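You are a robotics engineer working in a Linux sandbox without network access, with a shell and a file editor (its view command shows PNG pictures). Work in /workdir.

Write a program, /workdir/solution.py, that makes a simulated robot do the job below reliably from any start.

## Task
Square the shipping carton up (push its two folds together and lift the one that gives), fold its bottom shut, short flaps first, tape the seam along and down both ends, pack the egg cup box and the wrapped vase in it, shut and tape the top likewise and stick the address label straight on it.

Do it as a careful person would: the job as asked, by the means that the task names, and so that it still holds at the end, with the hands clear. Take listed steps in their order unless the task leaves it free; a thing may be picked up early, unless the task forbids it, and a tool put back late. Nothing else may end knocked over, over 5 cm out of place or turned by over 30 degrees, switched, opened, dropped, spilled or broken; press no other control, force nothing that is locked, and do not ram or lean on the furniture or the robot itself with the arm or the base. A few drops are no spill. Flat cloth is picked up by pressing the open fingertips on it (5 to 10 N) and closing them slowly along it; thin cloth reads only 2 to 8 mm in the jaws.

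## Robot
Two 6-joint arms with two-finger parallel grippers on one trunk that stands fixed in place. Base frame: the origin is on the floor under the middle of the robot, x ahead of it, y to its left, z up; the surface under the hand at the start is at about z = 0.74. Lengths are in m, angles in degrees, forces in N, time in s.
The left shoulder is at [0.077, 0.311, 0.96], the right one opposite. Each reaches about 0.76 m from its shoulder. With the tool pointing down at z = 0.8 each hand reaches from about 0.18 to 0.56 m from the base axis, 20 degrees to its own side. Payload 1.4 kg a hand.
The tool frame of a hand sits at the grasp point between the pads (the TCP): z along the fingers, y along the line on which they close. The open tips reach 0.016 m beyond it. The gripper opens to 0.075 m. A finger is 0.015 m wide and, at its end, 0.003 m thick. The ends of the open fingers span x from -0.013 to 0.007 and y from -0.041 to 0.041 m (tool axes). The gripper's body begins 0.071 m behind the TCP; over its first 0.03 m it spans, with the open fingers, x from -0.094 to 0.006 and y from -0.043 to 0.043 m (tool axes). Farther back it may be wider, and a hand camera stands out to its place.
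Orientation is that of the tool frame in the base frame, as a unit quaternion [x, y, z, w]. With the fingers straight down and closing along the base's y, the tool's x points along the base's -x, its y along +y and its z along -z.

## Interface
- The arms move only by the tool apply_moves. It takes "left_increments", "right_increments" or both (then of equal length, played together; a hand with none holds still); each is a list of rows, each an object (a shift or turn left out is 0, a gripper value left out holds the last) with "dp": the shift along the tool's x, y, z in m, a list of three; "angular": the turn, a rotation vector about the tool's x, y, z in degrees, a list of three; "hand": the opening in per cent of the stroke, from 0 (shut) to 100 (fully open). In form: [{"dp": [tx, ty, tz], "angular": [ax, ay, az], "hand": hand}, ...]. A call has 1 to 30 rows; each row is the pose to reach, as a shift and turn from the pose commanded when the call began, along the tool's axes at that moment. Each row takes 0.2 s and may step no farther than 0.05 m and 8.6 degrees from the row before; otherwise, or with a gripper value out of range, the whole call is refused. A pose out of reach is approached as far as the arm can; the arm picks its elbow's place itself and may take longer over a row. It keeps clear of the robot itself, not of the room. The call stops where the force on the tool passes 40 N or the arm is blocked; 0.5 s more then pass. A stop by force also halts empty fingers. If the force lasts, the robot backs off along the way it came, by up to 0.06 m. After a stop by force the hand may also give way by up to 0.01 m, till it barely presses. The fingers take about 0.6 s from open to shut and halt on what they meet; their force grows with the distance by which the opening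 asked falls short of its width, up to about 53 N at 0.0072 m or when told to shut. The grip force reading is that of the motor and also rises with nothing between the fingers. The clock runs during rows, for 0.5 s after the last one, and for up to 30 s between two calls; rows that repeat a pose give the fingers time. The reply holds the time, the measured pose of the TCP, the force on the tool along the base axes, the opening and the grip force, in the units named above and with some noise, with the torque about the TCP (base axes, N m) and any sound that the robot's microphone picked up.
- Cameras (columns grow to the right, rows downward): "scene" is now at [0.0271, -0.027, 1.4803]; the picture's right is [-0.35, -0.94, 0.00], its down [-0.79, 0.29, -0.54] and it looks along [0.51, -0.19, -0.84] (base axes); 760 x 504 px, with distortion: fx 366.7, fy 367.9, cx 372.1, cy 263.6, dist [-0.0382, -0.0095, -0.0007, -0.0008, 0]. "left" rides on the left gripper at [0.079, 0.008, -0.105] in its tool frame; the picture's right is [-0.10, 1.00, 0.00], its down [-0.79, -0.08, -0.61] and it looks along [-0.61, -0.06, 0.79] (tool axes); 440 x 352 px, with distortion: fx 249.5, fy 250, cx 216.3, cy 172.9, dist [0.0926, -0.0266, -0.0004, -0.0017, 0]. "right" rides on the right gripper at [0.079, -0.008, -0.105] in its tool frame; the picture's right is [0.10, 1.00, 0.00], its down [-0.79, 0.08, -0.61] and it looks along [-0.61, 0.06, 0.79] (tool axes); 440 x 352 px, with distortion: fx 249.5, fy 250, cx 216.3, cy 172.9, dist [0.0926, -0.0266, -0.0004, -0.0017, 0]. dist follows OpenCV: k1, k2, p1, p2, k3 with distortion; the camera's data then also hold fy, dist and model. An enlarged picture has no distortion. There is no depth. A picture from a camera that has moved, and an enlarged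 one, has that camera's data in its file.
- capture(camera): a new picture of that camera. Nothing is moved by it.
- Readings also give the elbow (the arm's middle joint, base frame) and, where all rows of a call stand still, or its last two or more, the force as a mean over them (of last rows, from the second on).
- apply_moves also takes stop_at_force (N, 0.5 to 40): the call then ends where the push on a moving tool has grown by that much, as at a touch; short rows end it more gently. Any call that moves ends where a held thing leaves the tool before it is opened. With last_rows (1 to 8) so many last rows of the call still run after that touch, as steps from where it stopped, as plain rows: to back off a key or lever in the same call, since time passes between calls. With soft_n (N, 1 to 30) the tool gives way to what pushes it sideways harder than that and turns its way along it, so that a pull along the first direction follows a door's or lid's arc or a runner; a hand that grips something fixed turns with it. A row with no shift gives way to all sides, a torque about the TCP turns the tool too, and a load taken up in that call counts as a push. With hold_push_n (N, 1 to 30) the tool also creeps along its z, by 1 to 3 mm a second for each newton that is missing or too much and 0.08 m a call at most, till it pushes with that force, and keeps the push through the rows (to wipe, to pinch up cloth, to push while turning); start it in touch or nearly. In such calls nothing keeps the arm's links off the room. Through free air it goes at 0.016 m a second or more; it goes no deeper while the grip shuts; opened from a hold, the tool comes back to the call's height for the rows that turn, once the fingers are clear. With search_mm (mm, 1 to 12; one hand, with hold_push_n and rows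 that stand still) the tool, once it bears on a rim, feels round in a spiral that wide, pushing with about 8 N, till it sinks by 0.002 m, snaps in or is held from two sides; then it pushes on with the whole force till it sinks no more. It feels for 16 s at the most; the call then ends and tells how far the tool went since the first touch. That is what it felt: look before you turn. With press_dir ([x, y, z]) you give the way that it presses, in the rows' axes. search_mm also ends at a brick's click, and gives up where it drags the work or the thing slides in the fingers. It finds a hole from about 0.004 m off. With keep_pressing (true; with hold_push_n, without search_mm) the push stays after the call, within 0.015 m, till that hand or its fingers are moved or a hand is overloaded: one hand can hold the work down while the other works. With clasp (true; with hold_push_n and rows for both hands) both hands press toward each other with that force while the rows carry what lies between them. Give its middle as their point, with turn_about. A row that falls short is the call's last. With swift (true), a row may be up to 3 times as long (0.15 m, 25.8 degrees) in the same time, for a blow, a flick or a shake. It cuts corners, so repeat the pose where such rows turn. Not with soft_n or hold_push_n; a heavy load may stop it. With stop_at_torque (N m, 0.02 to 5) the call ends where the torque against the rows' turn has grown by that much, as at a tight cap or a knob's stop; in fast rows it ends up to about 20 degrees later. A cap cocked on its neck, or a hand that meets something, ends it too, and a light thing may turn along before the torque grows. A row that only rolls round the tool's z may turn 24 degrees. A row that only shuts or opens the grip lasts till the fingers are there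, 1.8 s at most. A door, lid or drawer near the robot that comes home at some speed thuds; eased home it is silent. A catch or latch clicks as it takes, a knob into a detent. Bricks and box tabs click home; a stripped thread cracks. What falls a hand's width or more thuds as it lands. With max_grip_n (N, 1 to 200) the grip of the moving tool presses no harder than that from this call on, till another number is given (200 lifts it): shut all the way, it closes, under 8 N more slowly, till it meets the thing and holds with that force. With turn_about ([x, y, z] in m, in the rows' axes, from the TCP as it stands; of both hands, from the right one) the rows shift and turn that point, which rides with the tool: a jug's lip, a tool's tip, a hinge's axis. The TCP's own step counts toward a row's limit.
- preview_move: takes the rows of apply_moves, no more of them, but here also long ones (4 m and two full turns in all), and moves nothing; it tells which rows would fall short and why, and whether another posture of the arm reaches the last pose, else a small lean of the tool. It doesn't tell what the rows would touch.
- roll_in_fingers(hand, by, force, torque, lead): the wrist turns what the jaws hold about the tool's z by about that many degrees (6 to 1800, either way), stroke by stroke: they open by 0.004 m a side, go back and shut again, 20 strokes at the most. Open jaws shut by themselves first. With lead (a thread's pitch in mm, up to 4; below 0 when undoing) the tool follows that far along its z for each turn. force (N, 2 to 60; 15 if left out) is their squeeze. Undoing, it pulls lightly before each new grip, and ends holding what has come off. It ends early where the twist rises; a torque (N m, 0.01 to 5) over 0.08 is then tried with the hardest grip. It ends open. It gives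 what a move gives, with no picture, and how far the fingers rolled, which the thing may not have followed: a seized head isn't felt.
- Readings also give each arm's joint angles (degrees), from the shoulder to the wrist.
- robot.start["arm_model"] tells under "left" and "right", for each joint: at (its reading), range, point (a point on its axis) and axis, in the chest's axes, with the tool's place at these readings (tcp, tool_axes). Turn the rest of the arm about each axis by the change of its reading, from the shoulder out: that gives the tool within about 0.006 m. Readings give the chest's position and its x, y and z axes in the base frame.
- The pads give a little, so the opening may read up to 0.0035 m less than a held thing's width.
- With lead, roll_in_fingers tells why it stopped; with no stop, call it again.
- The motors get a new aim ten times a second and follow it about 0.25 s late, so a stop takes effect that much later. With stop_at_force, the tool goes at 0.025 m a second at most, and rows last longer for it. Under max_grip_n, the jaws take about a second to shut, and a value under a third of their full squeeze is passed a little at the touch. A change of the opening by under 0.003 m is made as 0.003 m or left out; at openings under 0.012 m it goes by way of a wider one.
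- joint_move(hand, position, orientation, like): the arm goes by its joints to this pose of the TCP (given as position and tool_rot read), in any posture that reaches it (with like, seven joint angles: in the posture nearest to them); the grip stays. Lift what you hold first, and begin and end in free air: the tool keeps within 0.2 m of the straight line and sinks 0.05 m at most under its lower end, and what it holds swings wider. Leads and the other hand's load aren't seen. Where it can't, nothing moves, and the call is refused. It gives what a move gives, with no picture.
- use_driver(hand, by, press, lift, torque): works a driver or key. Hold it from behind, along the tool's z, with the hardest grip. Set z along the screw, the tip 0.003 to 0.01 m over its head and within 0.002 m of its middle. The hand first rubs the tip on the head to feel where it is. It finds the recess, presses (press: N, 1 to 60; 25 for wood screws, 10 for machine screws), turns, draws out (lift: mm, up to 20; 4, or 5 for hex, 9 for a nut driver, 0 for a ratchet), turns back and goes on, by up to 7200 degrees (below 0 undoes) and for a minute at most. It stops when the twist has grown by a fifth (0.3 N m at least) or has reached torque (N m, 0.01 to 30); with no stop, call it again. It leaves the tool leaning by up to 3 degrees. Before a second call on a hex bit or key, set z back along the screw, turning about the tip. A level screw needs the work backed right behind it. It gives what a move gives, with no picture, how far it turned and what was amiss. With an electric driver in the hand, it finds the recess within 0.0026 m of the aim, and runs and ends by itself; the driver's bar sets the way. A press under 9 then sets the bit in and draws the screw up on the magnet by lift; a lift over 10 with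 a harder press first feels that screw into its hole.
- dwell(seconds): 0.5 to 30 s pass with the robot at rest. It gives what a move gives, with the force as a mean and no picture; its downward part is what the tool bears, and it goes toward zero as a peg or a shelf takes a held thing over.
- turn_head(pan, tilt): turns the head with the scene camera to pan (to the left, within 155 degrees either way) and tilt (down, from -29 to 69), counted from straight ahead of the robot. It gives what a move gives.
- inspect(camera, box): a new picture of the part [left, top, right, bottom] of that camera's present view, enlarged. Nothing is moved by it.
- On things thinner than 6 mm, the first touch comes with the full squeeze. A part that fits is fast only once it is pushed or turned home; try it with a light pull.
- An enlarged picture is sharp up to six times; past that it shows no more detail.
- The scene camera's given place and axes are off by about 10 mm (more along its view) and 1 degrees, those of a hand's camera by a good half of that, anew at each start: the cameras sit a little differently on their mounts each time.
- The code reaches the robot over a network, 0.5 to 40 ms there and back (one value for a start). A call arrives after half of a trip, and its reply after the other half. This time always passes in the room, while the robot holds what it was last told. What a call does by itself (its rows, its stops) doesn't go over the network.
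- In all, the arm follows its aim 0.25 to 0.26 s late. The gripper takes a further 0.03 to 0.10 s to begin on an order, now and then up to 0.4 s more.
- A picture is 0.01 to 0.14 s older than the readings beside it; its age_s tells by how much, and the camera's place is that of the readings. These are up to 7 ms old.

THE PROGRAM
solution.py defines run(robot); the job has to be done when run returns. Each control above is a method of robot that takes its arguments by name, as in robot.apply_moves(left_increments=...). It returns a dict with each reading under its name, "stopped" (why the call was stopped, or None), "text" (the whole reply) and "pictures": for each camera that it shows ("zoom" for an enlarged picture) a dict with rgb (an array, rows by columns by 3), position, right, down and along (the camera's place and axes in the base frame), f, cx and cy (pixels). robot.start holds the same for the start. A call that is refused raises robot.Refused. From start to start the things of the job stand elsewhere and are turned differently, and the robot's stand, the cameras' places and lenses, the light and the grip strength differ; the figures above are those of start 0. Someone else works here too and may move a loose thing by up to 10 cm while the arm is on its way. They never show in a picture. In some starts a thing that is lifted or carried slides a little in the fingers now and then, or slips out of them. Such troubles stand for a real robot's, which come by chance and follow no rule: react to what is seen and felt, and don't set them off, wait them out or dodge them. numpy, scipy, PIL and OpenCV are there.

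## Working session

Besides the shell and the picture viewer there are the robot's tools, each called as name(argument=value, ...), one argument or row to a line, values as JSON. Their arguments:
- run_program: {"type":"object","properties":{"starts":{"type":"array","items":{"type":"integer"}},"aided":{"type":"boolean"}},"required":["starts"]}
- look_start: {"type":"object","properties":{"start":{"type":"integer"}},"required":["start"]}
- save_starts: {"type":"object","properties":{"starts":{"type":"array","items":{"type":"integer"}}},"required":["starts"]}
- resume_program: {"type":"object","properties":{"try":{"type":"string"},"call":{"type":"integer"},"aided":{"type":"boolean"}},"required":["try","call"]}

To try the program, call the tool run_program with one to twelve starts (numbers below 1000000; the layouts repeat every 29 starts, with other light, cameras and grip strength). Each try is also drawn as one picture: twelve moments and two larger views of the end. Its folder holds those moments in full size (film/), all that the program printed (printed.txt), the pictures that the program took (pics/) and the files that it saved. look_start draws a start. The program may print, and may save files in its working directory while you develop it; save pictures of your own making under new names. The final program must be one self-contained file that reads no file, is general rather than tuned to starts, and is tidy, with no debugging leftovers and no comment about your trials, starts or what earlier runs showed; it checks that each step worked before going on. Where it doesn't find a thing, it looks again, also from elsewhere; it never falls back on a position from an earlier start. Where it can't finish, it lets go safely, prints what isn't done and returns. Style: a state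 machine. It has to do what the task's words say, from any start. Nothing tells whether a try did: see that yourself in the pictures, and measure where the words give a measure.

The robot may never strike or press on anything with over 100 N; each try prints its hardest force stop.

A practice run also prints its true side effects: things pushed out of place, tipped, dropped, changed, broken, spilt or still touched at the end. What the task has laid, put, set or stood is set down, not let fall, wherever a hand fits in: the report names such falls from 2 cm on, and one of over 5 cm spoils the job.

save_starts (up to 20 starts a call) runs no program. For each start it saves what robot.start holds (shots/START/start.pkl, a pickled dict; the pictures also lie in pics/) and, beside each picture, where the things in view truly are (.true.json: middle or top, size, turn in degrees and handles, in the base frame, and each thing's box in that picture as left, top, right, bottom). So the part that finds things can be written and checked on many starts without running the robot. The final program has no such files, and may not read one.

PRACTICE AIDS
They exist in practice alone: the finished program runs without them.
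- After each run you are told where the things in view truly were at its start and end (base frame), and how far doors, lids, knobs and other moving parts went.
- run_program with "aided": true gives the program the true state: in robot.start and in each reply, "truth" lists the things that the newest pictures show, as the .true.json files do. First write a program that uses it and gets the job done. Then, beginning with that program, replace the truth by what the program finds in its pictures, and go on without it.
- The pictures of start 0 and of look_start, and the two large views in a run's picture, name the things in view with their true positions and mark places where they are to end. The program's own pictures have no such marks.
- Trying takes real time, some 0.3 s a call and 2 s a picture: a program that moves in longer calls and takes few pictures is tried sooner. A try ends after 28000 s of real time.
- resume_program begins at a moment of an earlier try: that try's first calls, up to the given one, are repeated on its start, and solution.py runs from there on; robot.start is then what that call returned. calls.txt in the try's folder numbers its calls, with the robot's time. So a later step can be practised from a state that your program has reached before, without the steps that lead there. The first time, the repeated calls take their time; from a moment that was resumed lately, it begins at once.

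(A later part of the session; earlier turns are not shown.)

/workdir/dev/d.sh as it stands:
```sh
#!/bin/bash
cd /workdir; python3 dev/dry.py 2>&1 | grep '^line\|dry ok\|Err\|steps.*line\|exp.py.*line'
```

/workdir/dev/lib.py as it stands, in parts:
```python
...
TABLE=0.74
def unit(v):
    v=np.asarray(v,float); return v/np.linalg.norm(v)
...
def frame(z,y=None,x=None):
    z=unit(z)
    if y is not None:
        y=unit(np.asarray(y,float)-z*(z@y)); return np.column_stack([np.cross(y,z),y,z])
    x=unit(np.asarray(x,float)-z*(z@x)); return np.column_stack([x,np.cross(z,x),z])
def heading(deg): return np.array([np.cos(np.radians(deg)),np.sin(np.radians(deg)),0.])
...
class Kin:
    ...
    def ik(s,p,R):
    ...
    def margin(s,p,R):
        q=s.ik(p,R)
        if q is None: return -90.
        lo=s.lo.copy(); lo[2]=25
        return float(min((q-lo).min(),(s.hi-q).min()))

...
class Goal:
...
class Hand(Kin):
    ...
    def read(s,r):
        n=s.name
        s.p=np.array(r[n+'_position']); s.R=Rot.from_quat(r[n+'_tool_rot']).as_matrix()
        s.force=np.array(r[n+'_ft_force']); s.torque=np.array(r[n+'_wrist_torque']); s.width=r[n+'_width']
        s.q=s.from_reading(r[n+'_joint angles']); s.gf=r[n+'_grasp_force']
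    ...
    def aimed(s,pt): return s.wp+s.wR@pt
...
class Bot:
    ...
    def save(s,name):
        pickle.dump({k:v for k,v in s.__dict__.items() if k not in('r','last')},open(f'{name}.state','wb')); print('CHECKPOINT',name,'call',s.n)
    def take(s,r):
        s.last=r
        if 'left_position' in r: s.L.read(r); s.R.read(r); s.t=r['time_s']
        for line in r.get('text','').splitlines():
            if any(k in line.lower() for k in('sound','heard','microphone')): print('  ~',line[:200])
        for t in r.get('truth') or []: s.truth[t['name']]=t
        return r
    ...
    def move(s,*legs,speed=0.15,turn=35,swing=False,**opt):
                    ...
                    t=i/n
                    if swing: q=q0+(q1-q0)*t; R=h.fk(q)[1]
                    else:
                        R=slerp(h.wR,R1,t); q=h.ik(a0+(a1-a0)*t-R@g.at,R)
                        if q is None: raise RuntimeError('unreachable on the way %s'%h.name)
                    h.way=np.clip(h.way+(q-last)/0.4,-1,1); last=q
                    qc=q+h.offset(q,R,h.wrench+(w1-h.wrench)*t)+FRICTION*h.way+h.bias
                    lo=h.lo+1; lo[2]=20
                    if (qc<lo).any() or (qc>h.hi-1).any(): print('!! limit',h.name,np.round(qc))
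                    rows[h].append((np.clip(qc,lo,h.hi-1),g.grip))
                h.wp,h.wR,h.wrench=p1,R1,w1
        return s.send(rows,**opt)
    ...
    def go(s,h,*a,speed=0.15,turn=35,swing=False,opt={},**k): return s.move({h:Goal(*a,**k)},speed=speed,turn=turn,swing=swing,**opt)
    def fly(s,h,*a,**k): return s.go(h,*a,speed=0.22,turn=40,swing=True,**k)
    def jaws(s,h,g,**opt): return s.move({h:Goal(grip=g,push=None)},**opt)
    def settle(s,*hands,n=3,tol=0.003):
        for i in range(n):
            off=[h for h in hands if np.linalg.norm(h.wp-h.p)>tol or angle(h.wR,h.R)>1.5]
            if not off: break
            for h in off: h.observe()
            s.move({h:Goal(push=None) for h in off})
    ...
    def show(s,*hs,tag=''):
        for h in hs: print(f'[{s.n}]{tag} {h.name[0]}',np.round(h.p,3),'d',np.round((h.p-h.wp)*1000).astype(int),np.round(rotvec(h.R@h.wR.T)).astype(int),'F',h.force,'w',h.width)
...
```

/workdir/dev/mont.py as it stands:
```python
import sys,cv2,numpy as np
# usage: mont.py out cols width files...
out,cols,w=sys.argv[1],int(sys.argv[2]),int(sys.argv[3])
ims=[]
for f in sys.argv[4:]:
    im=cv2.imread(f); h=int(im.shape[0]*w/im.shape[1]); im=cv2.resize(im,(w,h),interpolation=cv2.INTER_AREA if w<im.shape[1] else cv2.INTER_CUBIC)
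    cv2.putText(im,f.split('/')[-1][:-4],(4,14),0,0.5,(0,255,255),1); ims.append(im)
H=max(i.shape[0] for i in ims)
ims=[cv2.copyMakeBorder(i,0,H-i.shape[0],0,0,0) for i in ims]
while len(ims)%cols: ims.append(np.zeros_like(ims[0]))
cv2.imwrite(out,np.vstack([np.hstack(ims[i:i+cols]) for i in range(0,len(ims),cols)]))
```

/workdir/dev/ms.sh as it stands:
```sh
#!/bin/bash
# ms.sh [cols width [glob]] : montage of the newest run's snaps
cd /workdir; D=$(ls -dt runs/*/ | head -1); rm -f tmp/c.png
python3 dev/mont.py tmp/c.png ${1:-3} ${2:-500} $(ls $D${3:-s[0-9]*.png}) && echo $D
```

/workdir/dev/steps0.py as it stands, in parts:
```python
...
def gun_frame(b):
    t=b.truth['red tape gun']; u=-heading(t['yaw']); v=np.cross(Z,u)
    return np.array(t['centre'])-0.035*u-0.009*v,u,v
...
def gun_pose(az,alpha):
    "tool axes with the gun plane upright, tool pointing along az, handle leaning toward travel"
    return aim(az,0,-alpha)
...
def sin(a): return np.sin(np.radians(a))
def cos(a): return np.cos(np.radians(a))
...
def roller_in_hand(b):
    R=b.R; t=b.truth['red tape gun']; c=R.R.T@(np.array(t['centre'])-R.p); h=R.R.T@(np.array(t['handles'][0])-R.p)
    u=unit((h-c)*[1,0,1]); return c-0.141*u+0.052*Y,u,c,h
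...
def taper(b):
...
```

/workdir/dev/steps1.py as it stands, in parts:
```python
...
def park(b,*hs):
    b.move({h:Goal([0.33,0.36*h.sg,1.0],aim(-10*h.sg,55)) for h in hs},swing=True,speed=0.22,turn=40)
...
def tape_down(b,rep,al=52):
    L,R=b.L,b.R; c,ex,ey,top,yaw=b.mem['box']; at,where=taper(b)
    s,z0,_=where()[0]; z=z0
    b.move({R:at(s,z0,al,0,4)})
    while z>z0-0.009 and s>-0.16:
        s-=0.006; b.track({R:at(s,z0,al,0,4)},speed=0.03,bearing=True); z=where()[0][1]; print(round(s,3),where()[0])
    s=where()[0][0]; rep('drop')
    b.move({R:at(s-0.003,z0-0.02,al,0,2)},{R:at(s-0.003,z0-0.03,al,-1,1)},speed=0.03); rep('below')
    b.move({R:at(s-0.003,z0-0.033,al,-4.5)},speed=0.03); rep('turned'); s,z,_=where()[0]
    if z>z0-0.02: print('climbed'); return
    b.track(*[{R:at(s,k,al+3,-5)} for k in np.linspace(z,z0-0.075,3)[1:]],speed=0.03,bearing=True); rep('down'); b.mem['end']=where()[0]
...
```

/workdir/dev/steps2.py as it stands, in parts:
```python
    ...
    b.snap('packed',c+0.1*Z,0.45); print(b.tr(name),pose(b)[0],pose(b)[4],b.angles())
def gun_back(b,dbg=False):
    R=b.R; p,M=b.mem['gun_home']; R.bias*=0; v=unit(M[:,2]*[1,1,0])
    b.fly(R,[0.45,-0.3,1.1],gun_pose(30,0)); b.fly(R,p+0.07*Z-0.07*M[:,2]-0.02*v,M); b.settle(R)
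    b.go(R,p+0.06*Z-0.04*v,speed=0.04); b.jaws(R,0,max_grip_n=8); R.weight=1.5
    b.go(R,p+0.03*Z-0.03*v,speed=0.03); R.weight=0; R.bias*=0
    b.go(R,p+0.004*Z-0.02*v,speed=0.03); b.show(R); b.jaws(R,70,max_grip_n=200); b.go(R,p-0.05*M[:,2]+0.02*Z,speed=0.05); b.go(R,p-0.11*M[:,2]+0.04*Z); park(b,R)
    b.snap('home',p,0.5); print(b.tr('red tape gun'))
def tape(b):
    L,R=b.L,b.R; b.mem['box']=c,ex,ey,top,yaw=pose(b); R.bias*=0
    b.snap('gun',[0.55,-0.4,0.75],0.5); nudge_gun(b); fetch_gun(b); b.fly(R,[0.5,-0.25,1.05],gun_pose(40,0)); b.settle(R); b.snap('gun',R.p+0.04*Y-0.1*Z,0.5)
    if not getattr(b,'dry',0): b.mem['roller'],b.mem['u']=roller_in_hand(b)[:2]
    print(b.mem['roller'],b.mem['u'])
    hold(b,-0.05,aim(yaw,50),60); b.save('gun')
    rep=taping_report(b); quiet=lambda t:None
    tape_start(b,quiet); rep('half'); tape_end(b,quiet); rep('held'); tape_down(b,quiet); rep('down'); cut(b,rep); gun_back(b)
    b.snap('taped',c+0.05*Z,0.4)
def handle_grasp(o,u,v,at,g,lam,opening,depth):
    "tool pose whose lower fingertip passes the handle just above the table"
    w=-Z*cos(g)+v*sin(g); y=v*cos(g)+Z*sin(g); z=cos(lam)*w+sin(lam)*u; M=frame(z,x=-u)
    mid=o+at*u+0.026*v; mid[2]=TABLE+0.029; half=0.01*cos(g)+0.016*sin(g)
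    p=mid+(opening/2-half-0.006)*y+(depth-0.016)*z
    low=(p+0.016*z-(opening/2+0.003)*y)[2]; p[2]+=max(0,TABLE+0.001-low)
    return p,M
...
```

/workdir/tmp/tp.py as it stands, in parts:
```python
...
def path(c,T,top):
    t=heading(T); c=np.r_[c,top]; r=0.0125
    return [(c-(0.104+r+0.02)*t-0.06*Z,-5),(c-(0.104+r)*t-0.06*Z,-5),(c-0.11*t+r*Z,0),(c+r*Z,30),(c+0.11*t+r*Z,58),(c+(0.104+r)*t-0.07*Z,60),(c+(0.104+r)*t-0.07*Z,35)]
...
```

View /workdir/tmp/c.png

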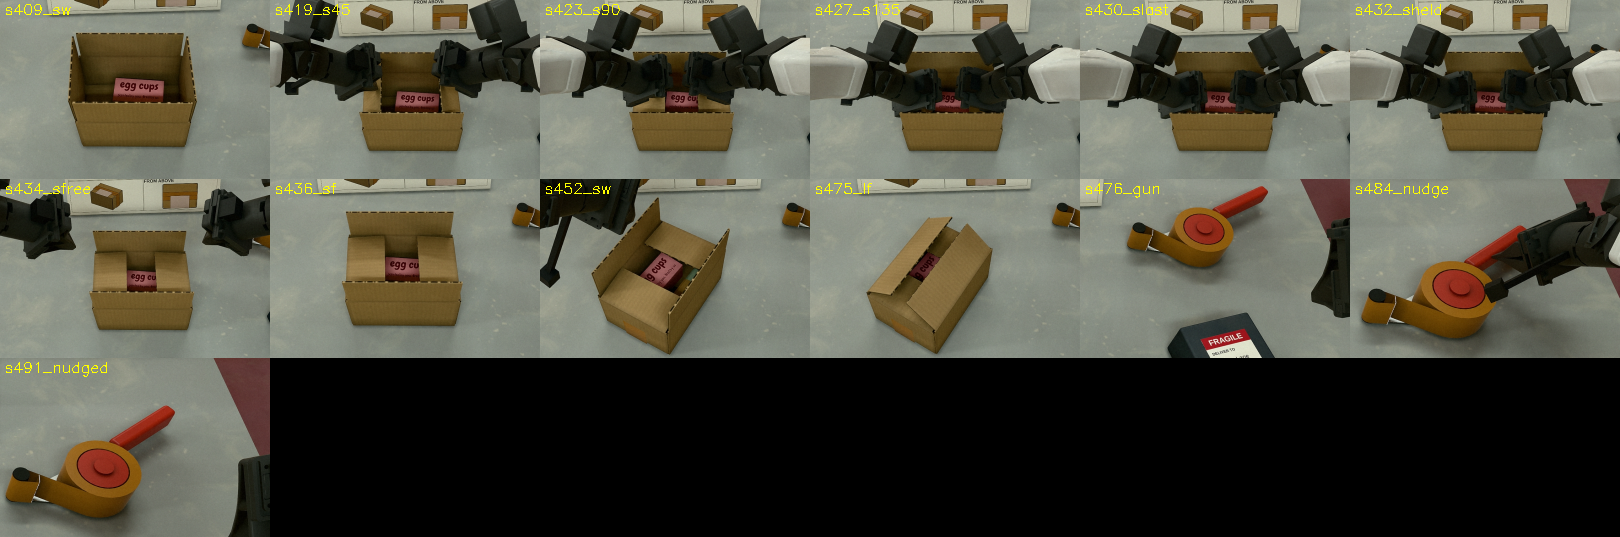

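```bash
cd /workdir
python3 - <<'E'
s=open('dev/steps2.py').read()
s=s[:s.index('def handle_grasp')]+'''def lower(w): return np.array([0,-w/2,0.016])
def handle_grasp(o,u,v,at,g,lam):
    "where the lower fingertip goes under the handle, and the tool's axes"
    M=frame(cos(lam)*(v*sin(g)-Z*cos(g))+sin(lam)*u,x=-u); p=o+at*u+(0.016+0.014*sin(g))*v
    p[2]=TABLE+0.013-0.014*cos(g)+0.008*abs(sin(lam))
    return p,M
def take_handle(b,p,M,v,force):
    R=b.R; wide=lower(0.075); R.bias*=0
    b.fly(R,p-0.07*v+0.085*Z,M,100,at=wide); b.go(R,p-0.03*v+0.02*Z,at=wide,speed=0.1); b.settle(R)
    b.track(*[{R:Goal(p-d*v+z*Z,at=wide)} for d,z in((0.022,0.004),(0.01,0.001),(0,0))],speed=0.04,tries=2,tol=0.003); b.show(R)
    b.move(*[{R:Goal(p,grip=w/0.075*100,at=lower(w))} for w in(0.066,0.057,0.048,0.042)],speed=0.02); b.show(R)
    b.jaws(R,0,max_grip_n=force); b.show(R)
def best_grasp(b,leans,most):
    R=b.R; o,u,v=gun_frame(b)
    for g in leans:
        for lam in sorted(range(-most,most+1,10),key=abs):
            p,M=handle_grasp(o,u,v,0.095,g,lam); q=R.ik(p-M@lower(0.075),M)
            if q is not None and q[2]>30 and R.margin(p-M@lower(0.075),M)>5: print('grasp',g,lam); return p,M,v
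def nudge_gun(b,by=0.05):
    R=b.R; p,M,v=best_grasp(b,range(42,73,3),20); d=unit((R.base-p)*[1,1,0]); take_handle(b,p,M,v,12)
    b.go(R,R.wp+by*d,speed=0.05,push=1.3*d); b.show(R); b.go(R); p=R.aimed(lower(0.04))
    b.move(*[{R:Goal(p+0.002*Z,grip=w/0.075*100,at=lower(w))} for w in(0.045,0.055,0.065,0.075)],speed=0.03,max_grip_n=200)
    b.go(R,R.wp-0.025*v+0.008*Z,speed=0.08); b.go(R,R.wp-0.04*v+0.07*Z); b.go(R,R.wp-0.1*v+0.1*Z)
    b.snap('nudged',p,0.4); print(b.tr('red tape gun'))
    if getattr(b,'dry',0): b.truth['red tape gun']['centre']=list(np.array(b.truth['red tape gun']['centre'])+by*d)
def fetch_gun(b):
    R=b.R
    for i in range(3):
        found=best_grasp(b,[42],0)
        if found: break
        nudge_gun(b)
    p,M,v=found; take_handle(b,p,M,v,200); b.mem['gun_home']=(R.wp.copy(),M)
    R.weight=3.7; R.com=np.array([0.085,-0.018,0.005])
    b.go(R,R.wp+0.13*Z-0.05*v,speed=0.08); b.show(R)
'''
s=s.replace("nudge_gun(b); fetch_gun(b)","fetch_gun(b)")
open('dev/steps2.py','w').write(s)
E
cat > dev/exp.py <<'E'
from steps2 import *
def run(robot):
    b=Bot(robot,'/workdir/runs/070_start0/longs.state'); L,R=b.L,b.R
    tape(b); b.save('taped2')
E
python3 dev/dry.py 2>&1 | grep '^line\|dry\|Err\|grasp' | cut -c1-200| tail -18
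```

```text
grasp 42 10
grasp 42 0
dry ok
```

```bash
cd /workdir; sed -i 's/; print(round(s,3),where()\[0\])//' dev/steps1.py; sed -i "s/if any(k in line.lower() for k in('sound','heard','microphone')): print/if 'heard' in line and line.replace('rip','').strip(' ,')[-1]!=':': print/" dev/lib.py; grep -n "heard" dev/lib.py
```

```text
114:            if 'heard' in line and line.replace('rip','').strip(' ,')[-1]!=':': print('  ~',line[:200])
```

resume_program(
  try="070_start0",
  call=475,
  aided=true,
)

```text
start 0: the program ran to its end; ended at 900 s after 119 calls; force stops 0; side effects: none; picture: runs/071_start0/film.png
truly, at the start (base frame, m): shipping carton middle [0.418, -0.008, 0.742], turned -100.0 degrees; egg cup box middle [0.435, 0.176, 0.763], turned -57.0 degrees; shipping carton inside top [0.372, 0.001, 0.813], turned -100.0 degrees; wrapped vase middle [0.605, 0.137, 0.762], turned 7.0 degrees; address label middle [0.317, -0.351, 0.815], turned -76.0 degrees; shipping carton back bottom flap middle [0.305, -0.129, 0.751], turned to 0.0 degrees (shut 90.0, open 0.0); shipping carton back wall middle [0.393, -0.146, 0.751], turned to 178.0 degrees (shut 90.0, open 0.0); shipping carton front bottom flap middle [0.331, 0.008, 0.742], turned to 0.0 degrees (shut 90.0, open 0.0); shipping carton left bottom flap middle [0.34, 0.037, 0.748], turned to 0.0 degrees (shut 90.0, open 0.0); shipping carton back top flap middle [0.48, -0.162, 0.751], turned to 0.0 degrees (shut 90.0, open 0.0); label feeder middle [0.342, -0.344, 0.777], turned -76.0 degrees; shipping carton left wall middle [0.424, 0.022, 0.748], turned to 2.0 degrees (shut 90.0, open 0.0); shipping carton front top flap middle [0.506, -0.024, 0.742],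 turned to 0.0 degrees (shut 90.0, open 0.0); shipping carton left top flap middle [0.507, 0.006, 0.748], turned to 0.0 degrees (shut 90.0, open 0.0); red tape gun middle [0.593, -0.413, 0.769], turned 114.0 degrees
truly, at the end (base frame, m): shipping carton middle [0.263, 0.125, 0.795], turned 179.0 degrees; egg cup box middle [0.283, 0.223, 0.769], turned -1.0 degrees; address label middle [0.317, -0.351, 0.815], turned -76.0 degrees; shipping carton back top flap middle [0.265, 0.24, 0.87], turned to 53.1 degrees (shut 90.0, open 0.0); shipping carton left top flap middle [0.331, 0.195, 0.846], turned to 87.2 degrees (shut 90.0, open 0.0); label feeder middle [0.342, -0.344, 0.777], turned -76.0 degrees; shipping carton back wall middle [0.266, 0.268, 0.795], turned to 90.4 degrees (shut 90.0, open 0.0); shipping carton front top flap middle [0.264, 0.153, 0.87], turned to 52.8 degrees (shut 90.0, open 0.0); shipping carton right top flap middle [0.198, 0.198, 0.846], turned to 87.2 degrees (shut 90.0, open 0.0); shipping carton left wall middle [0.366, 0.194, 0.795], turned to 89.6 degrees (shut 90.0, open 0.0); red tape gun middle [0.611, -0.309, 0.769], turned 115.0 degrees
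truly, parts that move: shipping carton back bottom flap turns from 90 (shut) to 0 (open) degrees: 0 at the start, 0 to 90.1 on the way, 90 at the end; shipping carton back wall turns from 90 (shut) to 0 (open) degrees: 178 at the start, 90.4 to 178 on the way, 90.4 at the end; shipping carton front bottom flap turns from 90 (shut) to 0 (open) degrees: 0 at the start, 0 to 90.2 on the way, 90 at the end; shipping carton left bottom flap turns from 90 (shut) to 0 (open) degrees: 0 at the start, 0 to 89.9 on the way, 89.7 at the end; shipping carton back top flap turns from 90 (shut) to 0 (open) degrees: 0 at the start, -1.2 to 90.3 on the way, 53.1 at the end; shipping carton left wall turns from 90 (shut) to 0 (open) degrees: 2 at the start, 2 to 89.6 on the way, 89.6 at the end; shipping carton front top flap turns from 90 (shut) to 0 (open) degrees: 0 at the start, -2.1 to 90.3 on the way, 52.8 at the end; shipping carton left top flap turns from 90 (shut) to 0 (open) degrees: 0 at the start, -1.5 to 134.6 on the way, 87.2 at the end
 11.  -56.]
!! limit right [  67.   64.  139. -121.   11.  -56.]
!! limit right [  67.   81.  135. -121.   14.  -55.]
!! limit right [  67.   82.  134. -122.   14.  -55.]
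down [-0.065 -0.084 -0.035] [-16.   6.   0.] true [-0.073 -0.043 -0.112] [ 22.3  61.4 -20.2] [0.2645 0.1865] -1
!! limit right [  66.  103.  130. -122.   17.  -52.]
!! limit right [  65.  100.  131. -121.   18.  -51.]
!! limit right [  65.   99.  132. -121.   18.  -50.]
!! limit right [  64.   98.  132. -120.   18.  -49.]
!! limit right [  64.   97.  133. -120.   19.  -48.]
!! limit right [  63.   96.  133. -119.   19.  -47.]
!! limit right [  63.   95.  134. -119.   19.  -46.]
!! limit right [  62.   94.  134. -119.   19.  -44.]
!! limit right [  62.   93.  134. -119.   20.  -43.]
!! limit right [  57.  104.  132. -121.   24.  -33.]
!! limit right [  56.  102.  133. -122.   25.  -31.]
!! limit right [  55.  101.  133. -122.   25.  -29.]
!! limit right [  54.  101.  134. -122.   25.  -27.]
!! limit right [  45.  111.  133. -123.   32.   -7.]
!! limit right [  44.  109.  133. -123.   32.   -5.]
!! limit right [  43.  108.  134. -123.   33.   -3.]
!! limit right [  42.  107.  134. -123.   33.   -1.]
!! limit right [  31.  116.  134. -122.   39.   22.]
!! limit right [  30.  115.  134. -123.   39.   24.]
!! limit right [  30.  114.  133. -123.   40.   26.]
!! limit right [  29.  114.  133. -123.   40.   28.]
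cut at 25
!! limit right [  53.   66.  139. -123.   21.  -18.]
!! limit right [  53.   66.  139. -123.   22.  -15.]
!! limit right [  55.   65.  140. -121.   20.  -16.]
!! limit right [  56.   65.  141. -120.   18.  -17.]
!! limit right [  58.   64.  141. -120.   17.  -18.]
!! limit right [  59.   64.  141. -119.   16.  -18.]
!! limit right [  60.   63.  141. -119.   15.  -19.]
!! limit right [  62.   63.  141. -118.   14.  -19.]
!! limit right [  61.   57.  142. -114.   14.  -17.]
!! limit right [  60.   52.  142. -109.   14.  -16.]
!! limit right [  60.   47.  142. -104.   15.  -15.]
!! limit right [ 60.  42. 141. -98.  15. -14.]
!! limit right [ 59.  37. 140. -93.  15. -13.]
!! limit right [ 59.  32. 138. -87.  15. -13.]
STOP stopped in row 1 (right hand): the held thing left the tool; the commanded pose is now the measured one
[588] r [ 0.614 -0.405  0.776] d [-1  2  3] [1 0 0] F [-3.2  2.1  1.3] w 0.0
{'centre': [0.611, -0.309, 0.769], 'yaw': 115.0, 'tilt': 0, 'foot_top_z': [0.74, 0.798], 'handles': [[0.667, -0.386, 0.769]], 'size': [0.307, 0.125, 0.058]}
CHECKPOINT taped2 call 594
```

```bash
cd /workdir; dev/ms.sh 4 400
```

```text
runs/071_start0/
```

View /workdir/tmp/c.png

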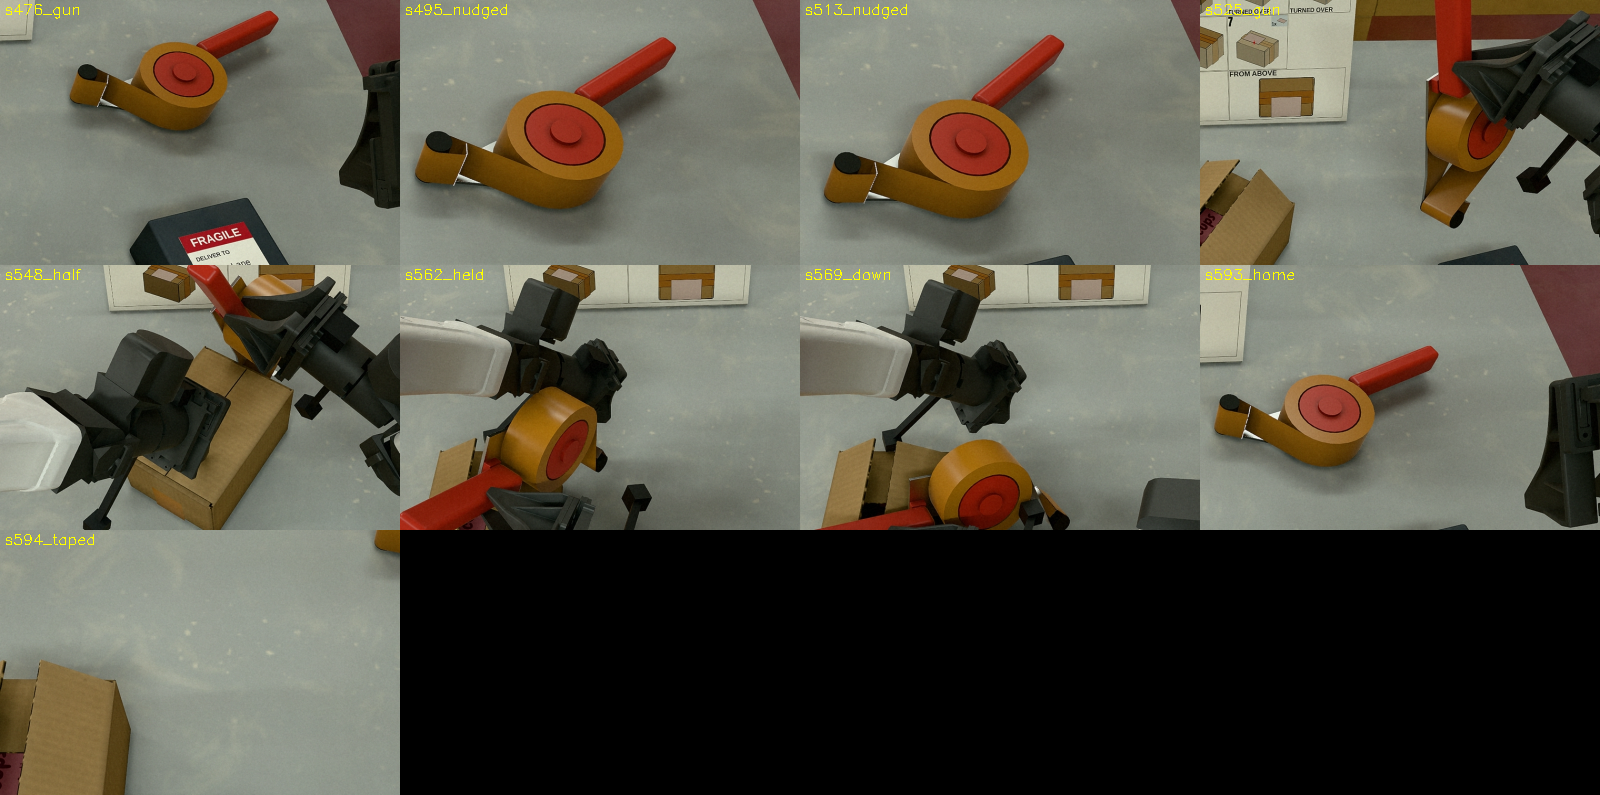

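```bash
cd /workdir; cut -c1-170 runs/071_start0/printed.txt | awk '/!! limit/{c++; if(c%6!=1) next} {print}' | head -40
```

```text
grasp 42 10
[486] r [ 0.686 -0.432  0.78 ] d [ 0 -1 -1] [0 0 0] F [-3.9  1.7  1.1] w 0.0746
[487] r [ 0.68  -0.434  0.772] d [4 2 2] [0 0 0] F [ 3.8 -0.4  1.7] w 0.0417
[488] r [ 0.68  -0.435  0.774] d [5 1 4] [ 0 -1  1] F [ 2.8 -1.7  2.2] w 0.0378
[489] r [ 0.642 -0.426  0.781] d [14 -1 11] [-1 -3  1] F [ 5.9 -0.4  2.6] w 0.033
{'centre': [0.604, -0.38, 0.769], 'yaw': 124.0, 'tilt': 0, 'foot_top_z': [0.74, 0.798], 'handles': [[0.671, -0.448, 0.769]], 'size': [0.307, 0.125, 0.058]}
grasp 42 10
[504] r [ 0.663 -0.41   0.782] d [-1 -1  1] [0 0 0] F [-3.9  1.   1.5] w 0.075
[505] r [ 0.657 -0.415  0.774] d [4 0 5] [0 0 0] F [ 2.  -0.9  0. ] w 0.042
[506] r [ 0.659 -0.415  0.777] d [5 1 7] [ 0 -1  1] F [ 2.8 -2.3  3.2] w 0.0358
[507] r [ 0.618 -0.406  0.782] d [13  0 13] [ 0 -3  1] F [ 3.8 -0.7  2.8] w 0.0322
{'centre': [0.576, -0.361, 0.769], 'yaw': 130.0, 'tilt': 0, 'foot_top_z': [0.74, 0.798], 'handles': [[0.65, -0.421, 0.769]], 'size': [0.307, 0.125, 0.058]}
grasp 42 0
[519] r [ 0.64  -0.385  0.781] d [0 0 1] [0 0 0] F [-4.1  1.3  0.3] w 0.075
[520] r [ 0.636 -0.394  0.774] d [ 5 -1  6] [-1 -1  0] F [ 1.8 -0.8  0.3] w 0.042
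[521] r [ 0.642 -0.398  0.793] d [11 -5 24] [ 0 -4  0] F [ 0.2 -0.1  5.7] w 0.0253
[522] r [ 0.587 -0.429  0.883] d [ -5  -4 -16] [0 1 0] F [-0.8 -0.1 -5. ] w 0.0218
[ 0.1772  0.0368 -0.0719] [-0.909   0.      0.4168]
CHECKPOINT gun call 532
!! limit right [ 12.  34. 106. -91.  37.  21.]
!! limit right [  12.   41.  111. -101.   39.   20.]
!! limit right [  13.   51.  112. -107.   41.   22.]
!! limit right [  16.   47.  118. -108.   39.   22.]
!! limit right [  17.   43.  120. -104.   42.   27.]
!! limit right [ 18.  36. 118. -98.  42.  27.]
!! limit right [ 18.  33. 122. -98.  37.  19.]
  ~ heard: snap, rip, rip
!! limit right [ 23.  30. 130. -92.  36.  18.]
!! limit right [ 31.  26. 135. -91.  34.  23.]
half [ 0.016 -0.049 -0.038] [-9.  9. -2.] true [ 0.043 -0.035 -0.015] [-5.2  9.6 -3.7] [0.4125 0.04  ] -33
  ~ heard: snap, rip
!! limit right [ 34.  23. 139. -92.  28.   8.]
  ~ heard: snap
!! limit right [ 40.  20. 143. -91.  24.  -5.]
!! limit right [ 48.  19. 146. -88.  20. -16.]
!! limit right [ 56.  19. 148. -88.  17. -26.]
!! limit right [ 68.  24. 146. -88.  12. -39.]
held [-0.074 -0.032 -0.03 ] [-8.  5. -2.] true [-0.064 -0.024 -0.005] [-7.5  0.3 -3.6] [0.2645 0.1855] -2
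!! limit right [  71.   38.  146. -107.   10.  -47.]
!! limit right [  70.   46.  143. -117.   12.  -50.]
```

```bash
cd /workdir
python3 - <<'E'
s=open('dev/steps2.py').read()
s=s.replace("take_handle(b,p,M,v,12)","take_handle(b,p,M,v,5)")
s=s.replace("""take_handle(b,p,M,v,200); b.mem['gun_home']=(R.wp.copy(),M)
    R.weight=3.7; R.com=np.array([0.085,-0.018,0.005])
    b.go(R,R.wp+0.13*Z-0.05*v,speed=0.08); b.show(R)
""","""take_handle(b,p,M,v,6); p=R.wp.copy(); b.mem['gun_home']=(p,M)
    b.go(R,p+0.03*Z-0.015*v,push=1*Z,speed=0.04); b.show(R); b.jaws(R,0,max_grip_n=15); b.go(R,p+0.058*Z-0.04*v,push=1*Z,speed=0.04); b.settle(R); b.show(R)
    b.jaws(R,0,max_grip_n=200); b.show(R); b.snap('tight',p,0.45); print(roller_in_hand(b)[:2])
    R.weight=3.7; R.com=np.array([0.085,-0.018,0.005])
    b.go(R,p+0.15*Z-0.07*v,speed=0.08); b.show(R)
""")
i=s.index("def gun_back"); j=s.index("def tape(b)")
s=s[:i]+'''def gun_back(b,dbg=False):
    R=b.R; p,M=b.mem['gun_home']; R.bias*=0; v=unit(M[:,2]*[1,1,0])
    b.fly(R,[0.45,-0.3,1.08],gun_pose(30,0)); b.fly(R,p+0.14*Z-0.07*v,M); b.settle(R); b.go(R,p+0.085*Z-0.04*v,speed=0.06); b.settle(R)
    b.go(R,p+0.055*Z-0.04*v,speed=0.03); b.show(R); R.weight=0; R.bias*=0; b.go(R,push=1*Z); b.jaws(R,0,max_grip_n=6); b.show(R)
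    b.go(R,p+0.03*Z-0.015*v,push=0.5*Z,speed=0.03); b.show(R); b.go(R,p,speed=0.03); b.show(R); leave_handle(b,v); park(b,R)
    b.snap('home',p,0.5); print(b.tr('red tape gun'))
def leave_handle(b,v):
    R=b.R; p=R.aimed(lower(0.04))
    b.move(*[{R:Goal(p+0.002*Z,grip=w/0.075*100,at=lower(w))} for w in(0.045,0.055,0.065,0.075)],speed=0.03,max_grip_n=200)
    b.go(R,R.wp-0.025*v+0.008*Z,speed=0.08); b.go(R,R.wp-0.04*v+0.07*Z); b.go(R,R.wp-0.1*v+0.1*Z)
'''+s[j:]
i=s.index("b.go(R); p=R.aimed(lower(0.04))"); j=s.index("    b.snap('nudged'")
s=s[:i]+"b.go(R); leave_handle(b,v)\n"+s[j:]
s=s.replace("b.mem['roller'],b.mem['u']=roller_in_hand(b)[:2]","b.mem['roller'],b.mem['u']=roller_in_hand(b)[:2]; assert b.mem['u'][2]<0.1")
open('dev/steps2.py','w').write(s)
s=open('dev/lib.py').read()
s=s.replace("print('!! limit',h.name,np.round(qc))","s.warn=getattr(s,'warn',0)+1; s.warn%12==1 and print('!! limit',h.name,np.round(qc))")
open('dev/lib.py','w').write(s)
E
python3 dev/dry.py 2>&1 | grep '^line\|dry\|Err\|grasp' | cut -c1-200| tail -18
```

```text
grasp 42 10
grasp 42 0
dry ok
```

```bash
cd /workdir; cat > tmp/t1.py <<'E'
import sys; sys.path.insert(0,'/workdir/dev')
from steps1 import *
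class B: L,R=Hand('left'),Hand('right'); mem={}
for cx,cy,yaw in((0.42,0.03,-30),(0.45,0.03,-30),(0.45,0.06,-30),(0.45,0.03,-40),(0.47,0.06,-35)):
 for top in(0.85,0.919):
  row=[]
  for sag in(0,8,16,24):
    u=np.array([-cos(sag),0,-sin(sag)]); B.mem.update(box=(np.array([cx,cy,TABLE]),heading(yaw),heading(yaw+90),top,yaw),u=u,roller=-0.195*u+0.036*Y)
    at,_=taper(B); ms=[]
    for k in((0.15,0.04,0),(0.14,-0.06,0),(0.015,0.0125,0),(-0.085,0.0125,50),(-0.116,-0.065,55),(-0.116,-0.065,30),(-0.155,-0.055,30)):
        g=at(*k); ms.append(B.R.margin(g.p-g.R@g.at,g.R))
    row.append('%d:%d@%d'%(sag,min(ms),np.argmin(ms)))
  print(cx,cy,yaw,top,*row)
E
python3 tmp/t1.py
```

```text
0.42 0.03 -30 0.85 0:7@4 8:19@4 16:33@4 24:35@0
0.42 0.03 -30 0.919 0:24@4 8:36@4 16:28@0 24:-90@0
0.45 0.03 -30 0.85 0:7@4 8:19@4 16:32@4 24:18@0
0.45 0.03 -30 0.919 0:25@4 8:33@0 16:8@0 24:-90@0
0.45 0.06 -30 0.85 0:12@4 8:23@4 16:35@0 24:14@0
0.45 0.06 -30 0.919 0:27@4 8:29@0 16:1@0 24:-90@0
0.45 0.03 -40 0.85 0:16@4 8:28@4 16:41@4 24:35@4
0.45 0.03 -40 0.919 0:30@4 8:42@4 16:36@0 24:12@0
0.47 0.06 -35 0.85 0:17@4 8:28@4 16:36@0 24:16@0
0.47 0.06 -35 0.919 0:30@4 8:31@0 16:6@0 24:-90@0
```

```bash
cd /workdir; sed -i 's/p+0.058\*Z-0.04\*v,push=1\*Z/p+0.066*Z-0.04*v,push=1*Z/; s/p+0.055\*Z-0.04\*v,speed=0.03/p+0.062*Z-0.04*v,speed=0.03/' dev/steps2.py; dev/d.sh
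```

```text
dry ok
```

resume_program(
  try="070_start0",
  call=475,
  aided=true,
)

```text
start 0: the program crashed; ended at 795 s after 41 calls; force stops 0; side effects: none; picture: runs/072_start0/film.png
truly, at the start (base frame, m): shipping carton middle [0.418, -0.008, 0.742], turned -100.0 degrees; egg cup box middle [0.435, 0.176, 0.763], turned -57.0 degrees; shipping carton inside top [0.372, 0.001, 0.813], turned -100.0 degrees; wrapped vase middle [0.605, 0.137, 0.762], turned 7.0 degrees; address label middle [0.317, -0.351, 0.815], turned -76.0 degrees; shipping carton back bottom flap middle [0.305, -0.129, 0.751], turned to 0.0 degrees (shut 90.0, open 0.0); shipping carton back wall middle [0.393, -0.146, 0.751], turned to 178.0 degrees (shut 90.0, open 0.0); shipping carton front bottom flap middle [0.331, 0.008, 0.742], turned to 0.0 degrees (shut 90.0, open 0.0); shipping carton left bottom flap middle [0.34, 0.037, 0.748], turned to 0.0 degrees (shut 90.0, open 0.0); shipping carton back top flap middle [0.48, -0.162, 0.751], turned to 0.0 degrees (shut 90.0, open 0.0); label feeder middle [0.342, -0.344, 0.777], turned -76.0 degrees; shipping carton left wall middle [0.424, 0.022, 0.748], turned to 2.0 degrees (shut 90.0, open 0.0); shipping carton front top flap middle [0.506, -0.024, 0.742], turned to 0.0 degrees (shut 90.0, open 0.0); shipping carton left top flap middle [0.507, 0.006, 0.748], turned to 0.0 degrees (shut 90.0, open 0.0); red tape gun middle [0.593, -0.413, 0.769], turned 114.0 degrees
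truly, at the end (base frame, m): shipping carton middle [0.378, -0.024, 0.795], turned 148.0 degrees; egg cup box middle [0.441, 0.052, 0.77], turned -35.0 degrees; address label middle [0.317, -0.351, 0.815], turned -76.0 degrees; red tape gun middle [0.593, -0.378, 0.769], turned 127.0 degrees; shipping carton front top flap middle [0.393, 0.0, 0.87], turned to 51.4 degrees (shut 90.0, open 0.0); shipping carton right top flap middle [0.36, 0.073, 0.846], turned to 87.3 degrees (shut 90.0, open 0.0); shipping carton left top flap middle [0.472, 0.001, 0.846], turned to 87.1 degrees (shut 90.0, open 0.0); label feeder middle [0.342, -0.344, 0.777], turned -76.0 degrees; shipping carton back top flap middle [0.439, 0.074, 0.87], turned to 53.0 degrees (shut 90.0, open 0.0); shipping carton right wall middle [0.33, 0.092, 0.795], turned to 89.6 degrees (shut 90.0, open 0.0); shipping carton left wall middle [0.502, -0.018, 0.795], turned to 89.6 degrees (shut 90.0, open 0.0); shipping carton back wall middle [0.454, 0.098, 0.795], turned to 90.4 degrees (shut 90.0, open 0.0)
truly, parts that move: shipping carton back bottom flap turns from 90 (shut) to 0 (open) degrees: 0 at the start, 0 to 0 on the way, 0 at the end; shipping carton back wall turns from 90 (shut) to 0 (open) degrees: 178 at the start, 90.4 to 178 on the way, 90.4 at the end; shipping carton front bottom flap turns from 90 (shut) to 0 (open) degrees: 0 at the start, 0 to 0 on the way, 0 at the end; shipping carton left bottom flap turns from 90 (shut) to 0 (open) degrees: 0 at the start, 0 to 0 on the way, 0 at the end; shipping carton back top flap turns from 90 (shut) to 0 (open) degrees: 0 at the start, 0 to 53 on the way, 53 at the end; shipping carton left wall turns from 90 (shut) to 0 (open) degrees: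 2 at the start, 2 to 89.6 on the way, 89.6 at the end; shipping carton front top flap turns from 90 (shut) to 0 (open) degrees: 0 at the start, 0 to 51.4 on the way, 51.4 at the end; shipping carton left top flap turns from 90 (shut) to 0 (open) degrees: 0 at the start, 0 to 87.1 on the way, 87.1 at the end
grasp 42 10
[484] r [ 0.686 -0.429  0.779] d [ 0  2 -1] [0 0 0] F [-4.4  1.5  1.1] w 0.0746
[485] r [ 0.679 -0.431  0.77 ] d [4 5 0] [0 0 0] F [ 2.2  0.  -0.9] w 0.0417
[486] r [ 0.68  -0.432  0.77 ] d [5 5 1] [0 0 0] F [1.1 0.5 0.7] w 0.0392
[487] r [ 0.634 -0.421  0.77 ] d [7 4 0] [ 0 -1  1] F [ 5.  -1.   0.9] w 0.0393
{'centre': [0.59, -0.383, 0.769], 'yaw': 123.0, 'tilt': 0, 'foot_top_z': [0.74, 0.798], 'handles': [[0.656, -0.452, 0.769]], 'size': [0.307, 0.125, 0.058]}
grasp 42 0
[502] r [ 0.652 -0.416  0.783] d [ 1 -1  3] [0 0 0] F [-1.  -0.1  0.9] w 0.075
[503] r [ 0.646 -0.423  0.777] d [ 5 -1  8] [-1 -1  0] F [ 2.1 -0.9  1.3] w 0.042
[504] r [ 0.646 -0.422  0.778] d [ 6 -1  9] [ 0 -2  1] F [ 2.7 -0.9  3.1] w 0.037
STOP stopped in row 5 (right hand): the held thing left the tool; the commanded pose is now the measured one
[505] r [ 0.631 -0.426  0.797] d [0 0 0] [0 0 0] F [0.3 0.6 2.2] w 0.0
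[510] r [ 0.606 -0.443  0.835] d [-1  0  0] [0 0 0] F [-0.2  0.  -0.9] w 0.0
[511] r [ 0.607 -0.443  0.835] d [0 0 0] [0 0 0] F [-0.6  0.2 -1.9] w 0.0
(array([0.1998, 0.0237, 0.0457]), array([-0.9897,  0.    ,  0.1434]))
[513] r [ 0.583 -0.454  0.936] d [ 1  6 18] [ 2 -1  0] F [-0.3  0.4 -0.7] w 0.0
Traceback (most recent call last):
  File "solution.py", line 5, in run
    exp.run(robot)
    ~~~~~~~^^^^^^^
  File "/workdir/dev/exp.py", line 4, in run
    tape(b); b.save('taped2')
    ~~~~^^^
  File "/workdir/dev/steps2.py", line 52, in tape
    if not getattr(b,'dry',0): b.mem['roller'],b.mem['u']=roller_in_hand(b)[:2]; assert b.mem['u'][2]<0.1
                                                                                        ^^^^^^^^^^^^^^^^^
AssertionError
```

```bash
cd /workdir; D=$(ls -dt runs/*/ | head -1); cut -c1-130 $D/printed.txt | head -16; dev/ms.sh 5 330
```

```text
grasp 42 10
[484] r [ 0.686 -0.429  0.779] d [ 0  2 -1] [0 0 0] F [-4.4  1.5  1.1] w 0.0746
[485] r [ 0.679 -0.431  0.77 ] d [4 5 0] [0 0 0] F [ 2.2  0.  -0.9] w 0.0417
[486] r [ 0.68  -0.432  0.77 ] d [5 5 1] [0 0 0] F [1.1 0.5 0.7] w 0.0392
[487] r [ 0.634 -0.421  0.77 ] d [7 4 0] [ 0 -1  1] F [ 5.  -1.   0.9] w 0.0393
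{'centre': [0.59, -0.383, 0.769], 'yaw': 123.0, 'tilt': 0, 'foot_top_z': [0.74, 0.798], 'handles': [[0.656, -0.452, 0.769]], 'size
grasp 42 0
[502] r [ 0.652 -0.416  0.783] d [ 1 -1  3] [0 0 0] F [-1.  -0.1  0.9] w 0.075
[503] r [ 0.646 -0.423  0.777] d [ 5 -1  8] [-1 -1  0] F [ 2.1 -0.9  1.3] w 0.042
[504] r [ 0.646 -0.422  0.778] d [ 6 -1  9] [ 0 -2  1] F [ 2.7 -0.9  3.1] w 0.037
STOP stopped in row 5 (right hand): the held thing left the tool; the commanded pose is now the measured one
[505] r [ 0.631 -0.426  0.797] d [0 0 0] [0 0 0] F [0.3 0.6 2.2] w 0.0
[510] r [ 0.606 -0.443  0.835] d [-1  0  0] [0 0 0] F [-0.2  0.  -0.9] w 0.0
[511] r [ 0.607 -0.443  0.835] d [0 0 0] [0 0 0] F [-0.6  0.2 -1.9] w 0.0
(array([0.1998, 0.0237, 0.0457]), array([-0.9897,  0.    ,  0.1434]))
[513] r [ 0.583 -0.454  0.936] d [ 1  6 18] [ 2 -1  0] F [-0.3  0.4 -0.7] w 0.0
runs/072_start0/
```

View /workdir/tmp/c.png

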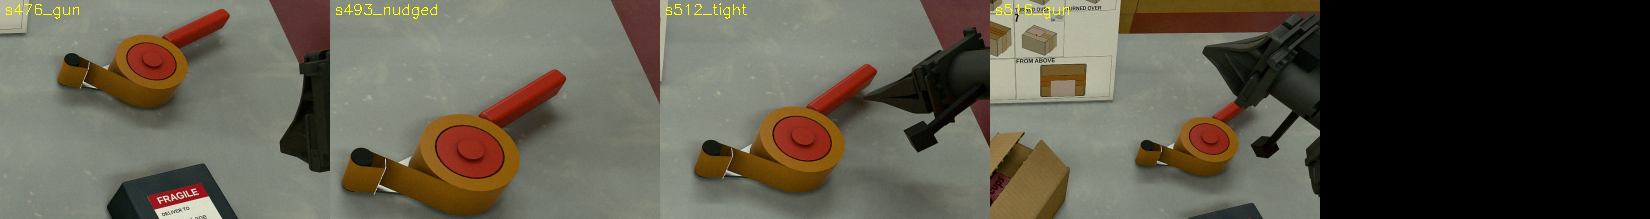

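```bash
cd /workdir; python3 - <<'E'
s=open('dev/steps2.py').read()
s=s.replace("{R:Goal(p,grip=w/0.075*100,at=lower(w))} for w in(0.066","{R:Goal(p,grip=w/0.075*100,at=lower(w),push=-3*Z)} for w in(0.066")
s=s.replace("take_handle(b,p,M,v,6); p=","take_handle(b,p,M,v,20); p=").replace(" b.jaws(R,0,max_grip_n=15);","")
s=s.replace("b.go(R,R.wp+by*d,speed=0.05,push=1.3*d)","b.go(R,R.wp+by*d,rot(Z,-10)@M,speed=0.05,push=1.3*d)")
open('dev/steps2.py','w').write(s)
E
dev/d.sh
```

```text
dry ok
```

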